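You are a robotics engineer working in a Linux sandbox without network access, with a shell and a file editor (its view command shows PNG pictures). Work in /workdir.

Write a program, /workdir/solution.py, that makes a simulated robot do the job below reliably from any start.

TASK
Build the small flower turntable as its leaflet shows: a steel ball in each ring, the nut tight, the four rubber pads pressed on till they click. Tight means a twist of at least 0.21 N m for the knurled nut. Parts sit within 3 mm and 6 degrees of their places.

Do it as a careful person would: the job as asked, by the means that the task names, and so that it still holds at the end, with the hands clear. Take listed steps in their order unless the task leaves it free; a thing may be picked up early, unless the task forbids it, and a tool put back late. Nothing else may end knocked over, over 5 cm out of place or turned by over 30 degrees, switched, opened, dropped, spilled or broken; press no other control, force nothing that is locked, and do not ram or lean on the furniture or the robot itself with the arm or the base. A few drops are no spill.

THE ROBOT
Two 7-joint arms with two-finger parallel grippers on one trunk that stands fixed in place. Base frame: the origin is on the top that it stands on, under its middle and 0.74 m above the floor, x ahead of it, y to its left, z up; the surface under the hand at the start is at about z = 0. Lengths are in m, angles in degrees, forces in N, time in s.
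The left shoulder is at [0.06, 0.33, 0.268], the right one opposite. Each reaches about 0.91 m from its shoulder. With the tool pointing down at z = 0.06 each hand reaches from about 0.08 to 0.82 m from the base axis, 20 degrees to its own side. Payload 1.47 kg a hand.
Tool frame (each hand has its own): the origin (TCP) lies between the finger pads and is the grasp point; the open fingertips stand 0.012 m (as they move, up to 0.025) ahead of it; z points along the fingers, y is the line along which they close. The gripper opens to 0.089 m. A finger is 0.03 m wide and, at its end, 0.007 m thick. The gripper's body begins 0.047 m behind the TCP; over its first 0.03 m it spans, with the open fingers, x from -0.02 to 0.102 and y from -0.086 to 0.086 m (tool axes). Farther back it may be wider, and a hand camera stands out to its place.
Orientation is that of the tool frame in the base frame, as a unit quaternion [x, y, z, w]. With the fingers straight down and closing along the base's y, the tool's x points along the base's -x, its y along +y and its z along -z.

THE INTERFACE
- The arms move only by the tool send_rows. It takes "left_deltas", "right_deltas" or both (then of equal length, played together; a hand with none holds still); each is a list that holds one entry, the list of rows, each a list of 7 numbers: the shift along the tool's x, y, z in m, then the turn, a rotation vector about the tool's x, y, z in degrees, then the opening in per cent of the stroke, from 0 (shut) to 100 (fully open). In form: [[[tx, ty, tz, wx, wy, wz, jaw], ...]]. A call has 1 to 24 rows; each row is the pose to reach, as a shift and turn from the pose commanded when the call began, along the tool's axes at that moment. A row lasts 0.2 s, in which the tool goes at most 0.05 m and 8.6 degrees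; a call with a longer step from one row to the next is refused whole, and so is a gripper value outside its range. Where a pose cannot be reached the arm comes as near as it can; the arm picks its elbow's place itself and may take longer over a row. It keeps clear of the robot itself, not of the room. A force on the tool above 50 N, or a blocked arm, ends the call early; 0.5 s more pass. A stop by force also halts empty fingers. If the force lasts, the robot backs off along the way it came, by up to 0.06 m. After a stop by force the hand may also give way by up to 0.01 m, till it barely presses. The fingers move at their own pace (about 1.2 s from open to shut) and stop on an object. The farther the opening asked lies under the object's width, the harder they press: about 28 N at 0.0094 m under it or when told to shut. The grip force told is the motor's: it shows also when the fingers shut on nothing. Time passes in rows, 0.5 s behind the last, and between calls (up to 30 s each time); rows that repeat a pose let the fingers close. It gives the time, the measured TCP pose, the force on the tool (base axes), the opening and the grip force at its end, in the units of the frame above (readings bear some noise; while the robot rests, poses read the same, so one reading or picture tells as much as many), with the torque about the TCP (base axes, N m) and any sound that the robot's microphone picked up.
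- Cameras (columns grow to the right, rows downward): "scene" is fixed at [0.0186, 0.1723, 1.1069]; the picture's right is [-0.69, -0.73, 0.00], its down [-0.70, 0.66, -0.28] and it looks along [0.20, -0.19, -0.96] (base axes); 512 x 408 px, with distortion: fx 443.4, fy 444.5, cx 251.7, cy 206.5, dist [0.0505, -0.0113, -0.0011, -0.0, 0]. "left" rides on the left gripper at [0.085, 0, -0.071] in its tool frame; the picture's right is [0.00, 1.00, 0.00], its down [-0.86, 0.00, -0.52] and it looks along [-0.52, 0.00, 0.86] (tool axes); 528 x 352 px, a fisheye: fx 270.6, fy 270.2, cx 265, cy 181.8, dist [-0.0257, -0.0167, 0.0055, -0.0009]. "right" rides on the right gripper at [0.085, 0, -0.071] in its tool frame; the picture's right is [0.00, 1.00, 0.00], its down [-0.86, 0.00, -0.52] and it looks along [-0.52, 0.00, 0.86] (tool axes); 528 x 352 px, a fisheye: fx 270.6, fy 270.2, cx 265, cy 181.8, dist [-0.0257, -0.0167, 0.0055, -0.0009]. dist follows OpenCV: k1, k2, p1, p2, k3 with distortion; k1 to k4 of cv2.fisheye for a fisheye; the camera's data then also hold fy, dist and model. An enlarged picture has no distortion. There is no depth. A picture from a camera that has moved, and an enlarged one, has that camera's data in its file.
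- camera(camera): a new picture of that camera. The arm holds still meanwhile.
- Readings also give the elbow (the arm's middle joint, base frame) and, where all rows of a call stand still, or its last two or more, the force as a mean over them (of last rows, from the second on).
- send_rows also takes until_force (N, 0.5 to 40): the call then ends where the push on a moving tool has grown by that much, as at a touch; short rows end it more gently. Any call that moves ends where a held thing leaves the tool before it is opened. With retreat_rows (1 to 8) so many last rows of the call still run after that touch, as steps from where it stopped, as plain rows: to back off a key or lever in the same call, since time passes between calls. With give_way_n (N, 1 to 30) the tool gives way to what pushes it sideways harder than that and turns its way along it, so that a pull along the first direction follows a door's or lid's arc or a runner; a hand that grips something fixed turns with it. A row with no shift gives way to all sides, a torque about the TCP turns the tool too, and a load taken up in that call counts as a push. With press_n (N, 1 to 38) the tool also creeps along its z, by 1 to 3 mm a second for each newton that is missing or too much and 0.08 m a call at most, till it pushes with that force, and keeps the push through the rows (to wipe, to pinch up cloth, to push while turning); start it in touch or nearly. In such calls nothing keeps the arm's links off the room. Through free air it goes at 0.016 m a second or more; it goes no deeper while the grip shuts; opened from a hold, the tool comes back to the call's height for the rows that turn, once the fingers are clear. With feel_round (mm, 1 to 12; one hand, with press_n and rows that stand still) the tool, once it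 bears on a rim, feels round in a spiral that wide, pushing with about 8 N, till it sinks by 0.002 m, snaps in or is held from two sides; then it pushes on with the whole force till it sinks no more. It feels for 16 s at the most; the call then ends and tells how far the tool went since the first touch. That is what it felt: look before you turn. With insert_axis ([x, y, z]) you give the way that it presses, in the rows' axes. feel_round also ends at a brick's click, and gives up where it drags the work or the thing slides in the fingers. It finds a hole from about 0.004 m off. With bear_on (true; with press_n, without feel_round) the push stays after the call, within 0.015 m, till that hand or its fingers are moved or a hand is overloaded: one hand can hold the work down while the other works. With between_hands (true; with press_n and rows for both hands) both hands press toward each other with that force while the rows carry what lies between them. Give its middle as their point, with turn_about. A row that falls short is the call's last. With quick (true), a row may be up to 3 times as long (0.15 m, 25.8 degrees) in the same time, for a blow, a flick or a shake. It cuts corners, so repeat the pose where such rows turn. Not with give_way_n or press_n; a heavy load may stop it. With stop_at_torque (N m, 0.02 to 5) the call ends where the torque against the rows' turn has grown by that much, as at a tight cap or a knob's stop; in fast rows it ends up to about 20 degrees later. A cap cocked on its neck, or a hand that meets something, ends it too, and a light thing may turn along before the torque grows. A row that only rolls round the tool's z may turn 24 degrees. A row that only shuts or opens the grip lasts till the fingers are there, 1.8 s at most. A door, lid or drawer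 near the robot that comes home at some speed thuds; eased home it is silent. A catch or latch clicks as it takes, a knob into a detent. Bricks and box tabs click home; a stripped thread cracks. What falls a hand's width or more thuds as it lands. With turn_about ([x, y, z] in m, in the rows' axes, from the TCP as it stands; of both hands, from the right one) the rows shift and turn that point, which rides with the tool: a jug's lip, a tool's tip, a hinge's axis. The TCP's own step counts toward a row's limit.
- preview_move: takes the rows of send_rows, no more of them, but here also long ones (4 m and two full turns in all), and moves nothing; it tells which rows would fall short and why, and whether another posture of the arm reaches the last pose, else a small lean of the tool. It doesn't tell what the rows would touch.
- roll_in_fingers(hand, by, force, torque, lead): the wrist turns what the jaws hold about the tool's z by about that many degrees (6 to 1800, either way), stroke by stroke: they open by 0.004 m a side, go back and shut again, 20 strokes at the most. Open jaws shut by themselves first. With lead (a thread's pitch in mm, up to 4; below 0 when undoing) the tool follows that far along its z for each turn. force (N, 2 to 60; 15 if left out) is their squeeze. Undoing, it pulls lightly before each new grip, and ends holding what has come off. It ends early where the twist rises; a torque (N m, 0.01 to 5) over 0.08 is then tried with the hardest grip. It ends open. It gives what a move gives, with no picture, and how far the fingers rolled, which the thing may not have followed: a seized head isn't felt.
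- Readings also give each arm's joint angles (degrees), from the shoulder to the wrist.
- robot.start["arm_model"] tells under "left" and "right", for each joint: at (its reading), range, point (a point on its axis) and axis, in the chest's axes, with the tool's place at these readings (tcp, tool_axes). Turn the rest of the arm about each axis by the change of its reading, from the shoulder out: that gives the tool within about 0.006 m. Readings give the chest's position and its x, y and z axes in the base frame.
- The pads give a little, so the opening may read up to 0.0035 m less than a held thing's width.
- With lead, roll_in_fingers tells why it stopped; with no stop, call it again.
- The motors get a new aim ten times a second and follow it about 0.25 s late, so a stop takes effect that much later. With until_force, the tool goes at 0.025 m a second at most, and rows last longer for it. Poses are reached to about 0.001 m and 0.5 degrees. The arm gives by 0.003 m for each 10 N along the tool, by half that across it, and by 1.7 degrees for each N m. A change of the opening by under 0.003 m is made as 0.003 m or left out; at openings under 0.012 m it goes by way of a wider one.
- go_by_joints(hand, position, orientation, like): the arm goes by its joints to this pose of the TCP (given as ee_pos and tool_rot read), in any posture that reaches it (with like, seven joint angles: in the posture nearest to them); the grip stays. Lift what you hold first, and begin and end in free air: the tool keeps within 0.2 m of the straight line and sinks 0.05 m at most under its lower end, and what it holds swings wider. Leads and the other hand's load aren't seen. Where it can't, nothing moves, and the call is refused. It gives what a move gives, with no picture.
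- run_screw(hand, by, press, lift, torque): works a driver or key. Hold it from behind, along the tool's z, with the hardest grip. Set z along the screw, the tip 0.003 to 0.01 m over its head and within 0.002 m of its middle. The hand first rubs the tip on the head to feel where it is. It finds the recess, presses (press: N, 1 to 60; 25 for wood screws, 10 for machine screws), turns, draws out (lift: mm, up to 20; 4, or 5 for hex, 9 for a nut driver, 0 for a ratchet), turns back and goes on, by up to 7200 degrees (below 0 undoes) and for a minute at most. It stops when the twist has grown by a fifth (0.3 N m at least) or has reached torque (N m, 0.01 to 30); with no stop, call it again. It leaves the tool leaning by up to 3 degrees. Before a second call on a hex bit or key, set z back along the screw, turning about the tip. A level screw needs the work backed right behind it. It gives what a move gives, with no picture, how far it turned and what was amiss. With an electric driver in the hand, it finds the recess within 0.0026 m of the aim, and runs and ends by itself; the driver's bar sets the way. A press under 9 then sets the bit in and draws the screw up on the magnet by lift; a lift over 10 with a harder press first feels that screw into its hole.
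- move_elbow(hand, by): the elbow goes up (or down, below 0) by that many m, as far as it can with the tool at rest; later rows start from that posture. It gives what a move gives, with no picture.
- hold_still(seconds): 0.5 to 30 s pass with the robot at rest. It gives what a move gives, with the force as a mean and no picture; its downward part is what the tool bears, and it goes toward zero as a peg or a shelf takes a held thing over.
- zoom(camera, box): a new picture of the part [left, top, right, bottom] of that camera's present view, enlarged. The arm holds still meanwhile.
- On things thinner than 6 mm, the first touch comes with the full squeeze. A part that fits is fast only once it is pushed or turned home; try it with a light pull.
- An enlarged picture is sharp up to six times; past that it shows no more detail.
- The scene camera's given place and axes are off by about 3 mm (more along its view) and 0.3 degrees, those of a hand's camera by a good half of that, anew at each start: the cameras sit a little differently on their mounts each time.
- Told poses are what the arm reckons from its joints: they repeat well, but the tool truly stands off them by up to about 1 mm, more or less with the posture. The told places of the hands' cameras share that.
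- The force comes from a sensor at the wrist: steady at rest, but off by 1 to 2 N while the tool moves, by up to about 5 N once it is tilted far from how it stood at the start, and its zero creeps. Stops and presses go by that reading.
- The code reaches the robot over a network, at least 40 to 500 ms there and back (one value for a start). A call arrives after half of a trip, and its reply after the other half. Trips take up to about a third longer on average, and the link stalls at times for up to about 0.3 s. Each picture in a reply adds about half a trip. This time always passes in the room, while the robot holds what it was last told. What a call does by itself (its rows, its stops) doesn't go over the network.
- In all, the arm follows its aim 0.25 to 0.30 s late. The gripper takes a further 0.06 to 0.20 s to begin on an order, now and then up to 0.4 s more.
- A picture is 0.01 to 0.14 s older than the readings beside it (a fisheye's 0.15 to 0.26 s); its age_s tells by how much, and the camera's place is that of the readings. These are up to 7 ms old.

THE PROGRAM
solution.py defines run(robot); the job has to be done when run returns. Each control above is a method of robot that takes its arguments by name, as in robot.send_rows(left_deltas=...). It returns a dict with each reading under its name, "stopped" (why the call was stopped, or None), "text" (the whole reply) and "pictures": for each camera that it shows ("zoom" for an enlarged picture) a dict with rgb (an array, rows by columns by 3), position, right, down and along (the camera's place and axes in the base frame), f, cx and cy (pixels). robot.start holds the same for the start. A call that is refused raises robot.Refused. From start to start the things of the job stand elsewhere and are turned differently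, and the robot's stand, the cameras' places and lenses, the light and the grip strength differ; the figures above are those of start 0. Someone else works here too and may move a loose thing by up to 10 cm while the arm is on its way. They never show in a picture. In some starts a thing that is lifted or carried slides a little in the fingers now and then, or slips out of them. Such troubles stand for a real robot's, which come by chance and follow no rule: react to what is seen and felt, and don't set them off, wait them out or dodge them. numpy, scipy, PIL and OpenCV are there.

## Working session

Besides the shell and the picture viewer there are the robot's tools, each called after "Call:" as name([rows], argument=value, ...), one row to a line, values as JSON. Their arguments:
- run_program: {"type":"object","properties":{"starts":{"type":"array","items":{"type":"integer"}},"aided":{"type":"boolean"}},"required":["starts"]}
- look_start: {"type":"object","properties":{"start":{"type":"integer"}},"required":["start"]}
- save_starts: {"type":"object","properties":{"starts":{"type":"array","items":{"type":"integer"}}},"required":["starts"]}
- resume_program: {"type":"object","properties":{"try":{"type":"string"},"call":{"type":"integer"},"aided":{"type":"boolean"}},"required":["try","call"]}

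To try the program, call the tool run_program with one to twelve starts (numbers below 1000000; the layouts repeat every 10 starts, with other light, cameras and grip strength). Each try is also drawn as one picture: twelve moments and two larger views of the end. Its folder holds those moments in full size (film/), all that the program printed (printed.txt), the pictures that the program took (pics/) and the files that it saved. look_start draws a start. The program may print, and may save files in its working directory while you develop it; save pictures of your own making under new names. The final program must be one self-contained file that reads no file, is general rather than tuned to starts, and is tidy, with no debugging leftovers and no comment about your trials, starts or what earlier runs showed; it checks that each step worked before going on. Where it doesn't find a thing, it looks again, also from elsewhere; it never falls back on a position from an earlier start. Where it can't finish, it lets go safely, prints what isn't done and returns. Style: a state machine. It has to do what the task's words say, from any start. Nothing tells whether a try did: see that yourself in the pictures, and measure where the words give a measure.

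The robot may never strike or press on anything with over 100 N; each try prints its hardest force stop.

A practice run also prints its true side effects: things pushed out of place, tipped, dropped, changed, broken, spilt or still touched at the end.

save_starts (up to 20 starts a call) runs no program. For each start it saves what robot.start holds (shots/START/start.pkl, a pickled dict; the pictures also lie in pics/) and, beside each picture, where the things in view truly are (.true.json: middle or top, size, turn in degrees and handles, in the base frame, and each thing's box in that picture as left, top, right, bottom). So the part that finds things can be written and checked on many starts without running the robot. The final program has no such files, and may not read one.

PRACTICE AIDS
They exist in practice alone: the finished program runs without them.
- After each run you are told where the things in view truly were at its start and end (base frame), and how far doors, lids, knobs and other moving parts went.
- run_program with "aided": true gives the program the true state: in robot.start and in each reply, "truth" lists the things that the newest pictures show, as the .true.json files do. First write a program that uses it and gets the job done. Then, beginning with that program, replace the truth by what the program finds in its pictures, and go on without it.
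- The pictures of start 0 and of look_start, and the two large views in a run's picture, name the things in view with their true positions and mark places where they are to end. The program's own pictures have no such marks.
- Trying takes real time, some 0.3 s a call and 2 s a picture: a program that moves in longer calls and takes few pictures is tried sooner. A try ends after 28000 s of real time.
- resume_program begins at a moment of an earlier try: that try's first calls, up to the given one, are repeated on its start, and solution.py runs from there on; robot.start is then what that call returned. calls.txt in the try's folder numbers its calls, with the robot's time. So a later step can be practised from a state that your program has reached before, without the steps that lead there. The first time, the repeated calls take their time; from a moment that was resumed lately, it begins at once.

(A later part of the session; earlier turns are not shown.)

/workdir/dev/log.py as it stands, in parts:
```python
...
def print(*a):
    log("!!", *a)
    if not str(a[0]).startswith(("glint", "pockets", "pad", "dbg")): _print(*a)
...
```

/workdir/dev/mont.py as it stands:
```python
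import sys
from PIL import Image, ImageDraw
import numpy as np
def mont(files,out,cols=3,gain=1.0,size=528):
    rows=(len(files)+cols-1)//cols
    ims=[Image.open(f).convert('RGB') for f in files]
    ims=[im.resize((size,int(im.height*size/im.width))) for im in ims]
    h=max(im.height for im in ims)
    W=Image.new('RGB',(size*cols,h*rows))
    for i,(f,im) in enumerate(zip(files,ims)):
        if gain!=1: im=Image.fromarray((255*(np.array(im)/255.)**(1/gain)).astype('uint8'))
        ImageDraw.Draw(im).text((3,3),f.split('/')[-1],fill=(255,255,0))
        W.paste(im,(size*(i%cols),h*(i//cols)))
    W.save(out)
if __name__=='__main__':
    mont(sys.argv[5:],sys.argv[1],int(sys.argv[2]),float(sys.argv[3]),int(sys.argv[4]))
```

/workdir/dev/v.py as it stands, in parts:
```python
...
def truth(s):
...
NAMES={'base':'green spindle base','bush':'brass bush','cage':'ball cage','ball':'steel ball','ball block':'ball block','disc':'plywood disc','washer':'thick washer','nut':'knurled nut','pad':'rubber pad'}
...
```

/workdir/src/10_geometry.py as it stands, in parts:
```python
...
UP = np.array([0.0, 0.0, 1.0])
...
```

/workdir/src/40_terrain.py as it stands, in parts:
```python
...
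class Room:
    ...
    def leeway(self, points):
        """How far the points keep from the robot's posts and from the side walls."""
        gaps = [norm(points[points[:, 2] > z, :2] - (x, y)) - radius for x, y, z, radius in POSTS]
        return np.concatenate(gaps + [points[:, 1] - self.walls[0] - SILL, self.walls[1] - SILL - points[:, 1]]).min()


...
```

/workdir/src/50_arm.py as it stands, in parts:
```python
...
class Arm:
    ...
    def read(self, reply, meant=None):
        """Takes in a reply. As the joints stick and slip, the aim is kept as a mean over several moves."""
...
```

```bash
cd /workdir; n=$(grep -n "pad isn't where" runs/023_start22/log.txt | head -1 | cut -d: -f1); sed -n "$((n-4)),$((n+26))p" runs/023_start22/log.txt | cut -c1-170; grep -E "^     (pad|nut|bush|washer)|walls" runs/023_start22/log.txt
```

```text
   827.3 l send_ n=24  p=[482.6 102.  111. ] gap=36.0 F=[0.1, 0.3, -0.1] sw=-0 q4,7=[124, 107] out=0.396  
   829.6 l send_ n=8  p=[532.3 146.8  92.8] gap=36.0 F=[0.2, 0.4, 0.3] sw=6 q4,7=[119, 134] out=0.395  
    fit#121 pad score 0.14 at [535.35 160.77  -0.03] moved [ 0.05  0.47 -0.03] yaw -0.0 tilt 0.0
    fit#122 pad score 0.10 at [535.64 160.32  24.84] moved [ 0.3  -0.44 -0.14] yaw 2.1 tilt 180.0
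!! The pad isn't where it was; looking for it.
== search pad t=829.6
   831.2 l go_by n=0  p=[531.9 146.6  92.7] gap=36.0 F=[0.1, 0.1, -0.3] sw=-27 q4,7=[119, 139] out=0.419  
   834.1 l send_ n=11  p=[549.   83.6 331. ] gap=36.0 F=[0.2, 0.3, -0.1] sw=-14 q4,7=[66, 142] out=0.369  
   835.8 l send_ n=1  p=[549.7  84.7 331. ] gap=88.4 F=[0.1, 0.0, -0.1] sw=-14 q4,7=[66, 142] out=0.370  
    fit#123 pad score 1.00 at [535.19 150.37  -0.04] moved [-0.41 -0.23 -0.04] yaw -3.8 tilt 0.0
    fit#124 pad score 0.68 at [535.17 150.34  24.92] moved [-0.02 -0.03 -0.04] yaw 5.1 tilt 180.0
== approach pad t=835.8
   839.9 l send_ n=10  p=[534.5 150.3  91.4] gap=35.6 F=[0.0, -0.1, 0.0] sw=-28 q4,7=[118, 138] out=0.420  
    fit#125 pad score 0.11 at [536.27 163.38   0.12] moved [ 0.38 -0.29  0.16] yaw -3.8 tilt 0.0
    fit#126 pad score 0.10 at [536.4  163.97  25.41] moved [0.13 0.59 0.29] yaw -6.3 tilt 180.0
!! The pad isn't where it was; looking for it.
== search pad t=839.9
   843.2 l send_ n=11  p=[552.9  87.3 331.1] gap=35.6 F=[0.2, 0.3, -0.1] sw=-20 q4,7=[65, 143] out=0.372  
   845.1 l send_ n=1  p=[552.9  87.5 330.9] gap=88.8 F=[0.2, 0.2, -0.2] sw=-20 q4,7=[65, 143] out=0.372  
    fit#127 pad score 1.00 at [535.18 150.6   -0.04] moved [-0.01 -0.47 -0.04] yaw -4.1 tilt 0.0
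    fit#128 pad score 0.68 at [535.18 150.59  24.92] moved [ 0.01 -0.01 -0.04] yaw -13.2 tilt 180.0
== approach pad t=845.1
   849.3 l send_ n=10  p=[535.5 150.5  91.9] gap=35.6 F=[0.2, -0.2, 0.1] sw=-29 q4,7=[118, 139] out=0.421  
    fit#129 pad score 0.15 at [534.86 160.63  -0.1 ] moved [-0.32  0.23 -0.06] yaw -9.7 tilt 0.0
    fit#130 pad score 0.13 at [534.63 160.99  24.92] moved [-0.23  0.37  0.02] yaw -11.8 tilt 180.0
!! The pad isn't where it was; looking for it.
== search pad t=849.3
   852.7 l send_ n=11  p=[550.8  88.4 330.6] gap=35.6 F=[0.3, 0.1, -0.1] sw=-21 q4,7=[67, 142] out=0.376  
   854.4 l send_ n=1  p=[550.9  88.2 331. ] gap=88.4 F=[0.2, 0.1, -0.2] sw=-21 q4,7=[67, 142] out=0.376  
    fit#131 pad score 1.00 at [534.99 150.49  -0.04] moved [-0.19 -0.11 -0.04] yaw 4.6 tilt 0.0
    fit#132 pad score 0.68 at [534.98 150.5   24.92] moved [-0.01  0.01 -0.04] yaw -4.7 tilt 180.0
     nut [ 480. -303.    0.] 0
     bush [ 475.5 -138.     0. ] 0
     pad [457.5  21.    0. ] 0
     pad [508.5 250.5   0. ] 0
     pad [532.5 147.    0. ] 0
     pad [477.  184.5   0. ] 0
     washer [ 477. -180.    0.] 0
    walls (np.float64(-0.6459999999999999), np.float64(0.5540000000000012))
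```

```bash
cd /workdir; python3 dev/mont.py /tmp/m.png 3 1.3 460 runs/023_start30/f003* runs/023_start30/f004* runs/023_start30/f002* runs/023_start22/f125* runs/023_start22/f127* runs/023_start22/terrain.png; grep -n -B7 -A2 "refused" runs/023_start30/log.txt | cut -c1-150 | head -24
```

```text
236-   417.2 l send_ n=14  p=[184.8 174.2 170.9] gap=88.7 F=[-0.3, 0.0, -0.2] sw=-57 q4,7=[164, -59] out=0.339  
237-   418.3 l hold_ n=0  p=[184.8 174.1 170.9] gap=88.7 F=[-0.2, -0.1, -0.1] sw=-57 q4,7=[164, -59] out=0.339  
238-    fit#40 base score 0.90 at [184.77 177.68  -2.4 ] moved [-1.23  1.68 -2.4 ] yaw 0.0 tilt 0.2
239-   420.7 l send_ n=4  p=[184.6 177.8 103.2] gap=40.5 F=[-0.3, -0.3, -0.1] sw=-8 q4,7=[177, -32] out=0.498  
240-   427.1 l send_ n=21 {'until_force': 3.0} p=[184.7 177.5  43.9] gap=40.5 F=[-0.1, -0.6, 0.6] sw=170 q4,7=[177, 35] out=0.658 stopped in row 21 (l
241-   428.9 l send_ n=6  p=[184.1 177.  114.1] gap=40.5 F=[-0.2, -0.2, -0.6] sw=150 q4,7=[173, 32] out=0.663  
242-   430.6 l send_ n=1  p=[184.1 176.9 114. ] gap=88.7 F=[-0.4, -0.1, -0.3] sw=150 q4,7=[173, 32] out=0.663  
243:!! CALIBRATE: go_by_joints was refused: it found no way there; nothing moved.
244-== recover bush t=430.6
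245-   431.5 l send_ n=1  p=[184.1 176.9 114. ] gap=88.7 F=[-0.2, -0.2, -0.2] sw=150 q4,7=[173, 32] out=0.663  
--
249-   436.6 l send_ n=3  p=[184.5 178.4 169.9] gap=88.7 F=[-0.3, -0.4, -0.5] sw=-22 q4,7=[168, -41] out=0.457  
250-   437.7 l hold_ n=0  p=[184.5 178.3 170.1] gap=88.7 F=[-0.3, -0.2, -0.1] sw=-22 q4,7=[168, -41] out=0.457  
251-    fit#41 base score 0.89 at [184.68 177.75  -2.15] moved [-0.09  2.07 -2.72] yaw 0.0 tilt 0.2
252-   439.7 l send_ n=4  p=[184.6 177.5 103.3] gap=40.5 F=[-0.1, -0.2, -0.4] sw=-7 q4,7=[177, -32] out=0.498  
253-   446.1 l send_ n=21 {'until_force': 3.0} p=[184.2 177.4  44.2] gap=40.5 F=[-0.6, -0.6, 1.0] sw=170 q4,7=[177, 35] out=0.658 stopped in row 21 (l
254-   448.0 l send_ n=6  p=[184.  177.9 114.6] gap=40.5 F=[-0.3, -0.4, -0.1] sw=150 q4,7=[173, 32] out=0.663  
255-   449.6 l send_ n=1  p=[184.1 177.7 114.1] gap=88.7 F=[-0.2, -0.2, 0.0] sw=150 q4,7=[173, 32] out=0.663  
256:!! CALIBRATE: go_by_joints was refused: it found no way there; nothing moved.
257-== recover bush t=449.6
258-   450.6 l send_ n=1  p=[184.1 177.7 114.1] gap=88.7 F=[-0.2, -0.3, 0.0] sw=150 q4,7=[173, 32] out=0.663  
--
262-   455.7 l send_ n=3  p=[184.7 178.  171.2] gap=88.7 F=[-0.1, -0.5, -0.4] sw=-22 q4,7=[168, -41] out=0.457  
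263-   456.8 l hold_ n=0  p=[184.7 177.9 171. ] gap=88.7 F=[-0.1, -0.3, -0.4] sw=-22 q4,7=[168, -41] out=0.457  
```

View /tmp/m.png

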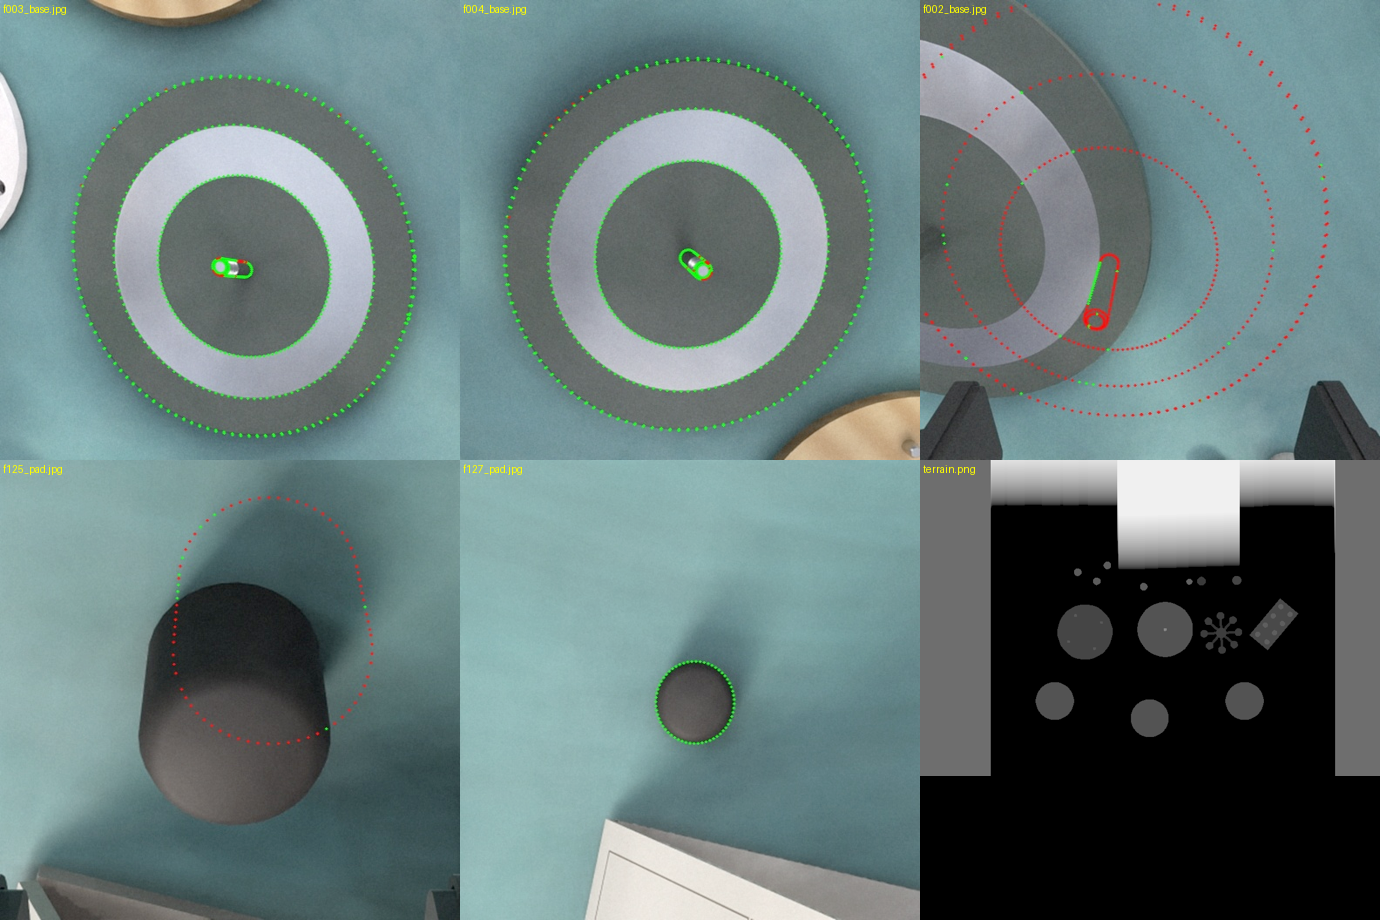

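```bash
cd /workdir; n=$(grep -n "no way" runs/023_start21/log.txt | head -1 | cut -d: -f1); sed -n "$((n-6)),$((n+3))p" runs/023_start21/log.txt | cut -c1-170; n=$(grep -n "didn't close" runs/023_start26/log.txt | head -1 | cut -d: -f1); sed -n "$((n-9)),$((n+1))p" runs/023_start26/log.txt | cut -c1-170; grep "fit.*bush" runs/023_start26/log.txt | head -4; n=$(grep -n "slipped" runs/023_start22/log.txt | head -1 | cut -d: -f1); sed -n "$((n-4)),$((n+1))p" runs/023_start22/log.txt | cut -c1-190; grep "fit.*washer" runs/023_start22/log.txt | head -6; python3 - <<'E'
exec(open('/workdir/dev/v.py').read())
for s in (0,1,2,3,4,5,6,17,8,9):
    T=truth(s); out=[]
    for n in ('base','cage','disc','ball'):
        P=np.array([t['centre'] for t in T if t['name']==NAMES[n]])
        if len(P): out.append(f"{n} {P.mean(0)[:2].round(2)} {Room().leeway(P*(1,1,0)+UP*0.2):.3f}")
    print(s,out)
E
```

```text
    glint 0.03 at [188.47 -11.02  20.52]
    glint 0.04 at [221.53 -42.9   20.52]
    glint 0.03 at [267.45 -42.05  20.52]
    glint 0.03 at [299.32  -8.99  20.52]
== approach ball t=222.3
   224.0 r go_by n=0  p=[241.   12.9 159.9] gap=25.9 F=[0.0, -0.1, -0.5] sw=-22 q4,7=[140, -98] out=0.404  
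!! APPROACH: the right arm finds no way.
== recover ball t=224.0
== calibrate ball t=224.0
== inspect ball t=224.0
== approach bush t=130.9
   134.8 r send_ n=10  p=[ 431.1 -157.9   95.8] gap=31.6 F=[0.2, 0.2, -0.1] sw=-27 q4,7=[140, 115] out=0.413  
    fit#13 bush score 0.97 at [ 430.7  -157.21    0.37] moved [0.2  0.29 0.37] yaw 2.1 tilt 0.0
== pick bush t=134.8
   136.9 r send_ n=3  p=[ 430.4 -156.6   57.6] gap=31.6 F=[0.3, -0.1, -0.2] sw=-26 q4,7=[142, 117] out=0.413  
   138.0 r send_ n=1  p=[ 431.2 -157.2   57.4] gap=31.6 F=[0.2, -0.2, -0.1] sw=-26 q4,7=[142, 117] out=0.414  
   142.6 r send_ n=19 {'until_force': 3.0} p=[ 430.8 -156.9   25. ] gap=31.6 F=[0.2, 0.1, 0.5] sw=-22 q4,7=[142, 121] out=0.413 stopped in row 19 (right hand): TOUCH; the
   143.8 r send_ n=1  p=[ 429.7 -157.6   37.5] gap=31.6 F=[0.2, 0.0, -0.1] sw=-24 q4,7=[142, 120] out=0.413  
   145.3 r send_ n=1  p=[ 429.8 -157.6   37.5] gap=7.6 F=[0.3, 0.1, -0.1] sw=-24 q4,7=[142, 120] out=0.413  
!! PICK: the fingers didn't close on the bush.
== recover bush t=145.3
    fit#12 bush score 0.20 at [288.89 -42.08  20.64] moved [-0.49  0.93 -0.03] yaw 0.0 tilt 0.0
    fit#13 bush score 0.97 at [ 430.7  -157.21    0.37] moved [0.2  0.29 0.37] yaw 2.1 tilt 0.0
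    fit#15 bush score 0.23 at [289.13 -41.82  20.6 ] moved [-0.41  0.94 -0.07] yaw 0.0 tilt 0.0
    fit#16 bush score 0.00 at [ 428.6  -167.01    0.  ] moved [0. 0. 0.] yaw 2.1 tilt 0.0
   475.0 r send_ n=9 {'until_force': 3.0} p=[ 477.9 -179.7   24. ] gap=40.3 F=[-0.7, 0.2, 0.8] sw=-34 q4,7=[134, -130] out=0.431 stopped in row 9 (right hand): TOUCH; the commanded pose now 
   475.9 r send_ n=1  p=[ 476.6 -178.9   26.3] gap=40.3 F=[-0.3, 0.5, 0.2] sw=-35 q4,7=[134, -130] out=0.430  
   477.4 r send_ n=1  p=[ 476.7 -178.9   26.3] gap=26.1 F=[-0.4, 0.3, 0.2] sw=-35 q4,7=[134, -130] out=0.430  
   478.8 r send_ n=2  p=[ 476.7 -179.    41.3] gap=17.2 F=[-0.3, 0.5, 0.7] sw=-37 q4,7=[134, -132] out=0.430 stopped in row 2 (right hand): the held thing left the tool; the commanded pose i
!! PICK: the washer slipped out of the fingers.
== recover washer t=478.8
    fit#73 washer score 0.24 at [311.11 -53.71  49.54] moved [ 0.22 -0.44 -0.16] yaw -0.0 tilt 0.0
    fit#74 washer score 0.99 at [ 477.3  -179.36   -0.05] moved [ 0.3  -0.06 -0.05] yaw 2.2 tilt 0.0
    fit#76 washer score 0.19 at [311.34 -53.68  49.7 ] moved [0.88 0.33 0.  ] yaw -0.0 tilt 0.0
    fit#77 washer score 0.70 at [ 478.   -176.55   -0.  ] moved [ 0.1   0.05 -0.  ] yaw 0.0 tilt 0.0
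    fit#78 washer score 1.00 at [ 477.79 -176.29   -0.07] moved [ 0.49  0.26 -0.07] yaw 5.5 tilt 0.0
    fit#79 washer score 0.96 at [311.11 -54.57  99.53] moved [ 0.43 -0.45 -0.2 ] yaw 15.1 tilt 0.3
0 ['base [0.26 0.12] 0.170', 'cage [ 0.26 -0.1 ] 0.182', 'disc [0.26 0.38] 0.091', 'ball [ 0.21 -0.28] -0.028']
1 ['base [0.24 0.01] 0.178', 'cage [ 0.2 -0.2] 0.072', 'disc [0.23 0.26] 0.062', 'ball [ 0.29 -0.37] 0.047']
2 ['base [ 0.31 -0.05] 0.250', 'cage [ 0.3  -0.25] 0.133', 'disc [0.3  0.23] 0.142', 'ball [ 0.33 -0.43] 0.102']
3 ['base [0.24 0.07] 0.188', 'cage [ 0.16 -0.14] 0.095', 'disc [0.23 0.31] 0.055', 'ball [ 0.27 -0.34] 0.031']
4 ['base [ 0.37 -0.05] 0.301', 'cage [ 0.31 -0.25] 0.142', 'disc [0.27 0.21] 0.121', 'ball [ 0.25 -0.39] 0.010']
5 ['base [ 0.37 -0.04] 0.302', 'cage [ 0.24 -0.25] 0.075', 'disc [0.31 0.21] 0.160', 'ball [ 0.38 -0.41] 0.141']
6 ['base [ 0.29 -0.04] 0.227', 'cage [ 0.29 -0.26] 0.121', 'disc [0.28 0.19] 0.135', 'ball [ 0.32 -0.44] 0.113']
17 ['base [ 0.34 -0.05] 0.273', 'cage [ 0.21 -0.25] 0.052', 'disc [0.3 0.2] 0.151', 'ball [ 0.3  -0.42] 0.074']
8 ['base [0.24 0.13] 0.149', 'cage [ 0.23 -0.09] 0.173', 'disc [0.28 0.36] 0.102', 'ball [ 0.32 -0.25] 0.088']
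9 ['base [0.25 0.07] 0.192', 'cage [ 0.15 -0.12] 0.108', 'disc [0.25 0.29] 0.072', 'ball [ 0.34 -0.33] 0.102']
```

```bash
cd /workdir; for r in runs/023_start21 runs/023_start22 runs/023_start33 runs/023_start26 runs/020_start24; do grep -B2 -A3 "^== tighten" $r/log.txt | grep -E " [rl] (roll|send)" | cut -c1-200 | sed -E 's/ F=.*out=[0-9.]+//'; done | tail -16
```

```text
   711.2 r roll_ n=0 {'by': 1080, 'torque': 0.3} p=[308.2 -56.1  80.3] gap=41.9 the twist at the wrist rose to the torque asked for 
   502.6 r send_ n=2  p=[244.2  66.7  97.8] gap=27.6  
   504.3 r send_ n=6 {'until_force': 4.0} p=[243.5  65.6  90.3] gap=27.6 stopped in row 5 (right hand): TOUCH; the commanded pose now lies on the row
   568.0 r roll_ n=0 {'by': 1080, 'torque': 0.3} p=[243.7  65.8  87.7] gap=42.0  
   631.5 r roll_ n=0 {'by': 1080, 'torque': 0.3} p=[243.3  65.7  84.3] gap=42.0  
   665.4 r roll_ n=0 {'by': 1080, 'torque': 0.3} p=[243.   65.7  84. ] gap=42.0 the twist at the wrist rose to the torque asked for 
   634.6 r send_ n=2  p=[289.6 -41.2  98.3] gap=30.0  
   636.7 r send_ n=6 {'until_force': 4.0} p=[289.3 -41.7  90.6] gap=30.0 stopped in row 6 (right hand): TOUCH; the commanded pose now lies on the r
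   701.6 r roll_ n=0 {'by': 1080, 'torque': 0.3} p=[289.  -42.6  86.4] gap=45.2  
   765.0 r roll_ n=0 {'by': 1080, 'torque': 0.3} p=[287.8 -44.8  83.1] gap=44.8  
   802.4 r roll_ n=0 {'by': 1080, 'torque': 0.3} p=[288.  -46.3  82.8] gap=45.2 the twist at the wrist rose to the torque asked for 
   603.7 r send_ n=2  p=[371.7 -47.5  97.8] gap=27.6  
   605.7 r send_ n=6 {'until_force': 4.0} p=[371.2 -47.9  90.5] gap=27.6 stopped in row 6 (right hand): TOUCH; the commanded pose now lies on the ro
   672.0 r roll_ n=0 {'by': 1080, 'torque': 0.3} p=[371.  -48.8  86.6] gap=42.0  
   735.1 r roll_ n=0 {'by': 1080, 'torque': 0.3} p=[370.7 -48.   83.8] gap=42.0  
   761.1 r roll_ n=0 {'by': 1080, 'torque': 0.3} p=[370.4 -47.9  83.7] gap=42.0 the twist at the wrist rose to the torque asked for 
```

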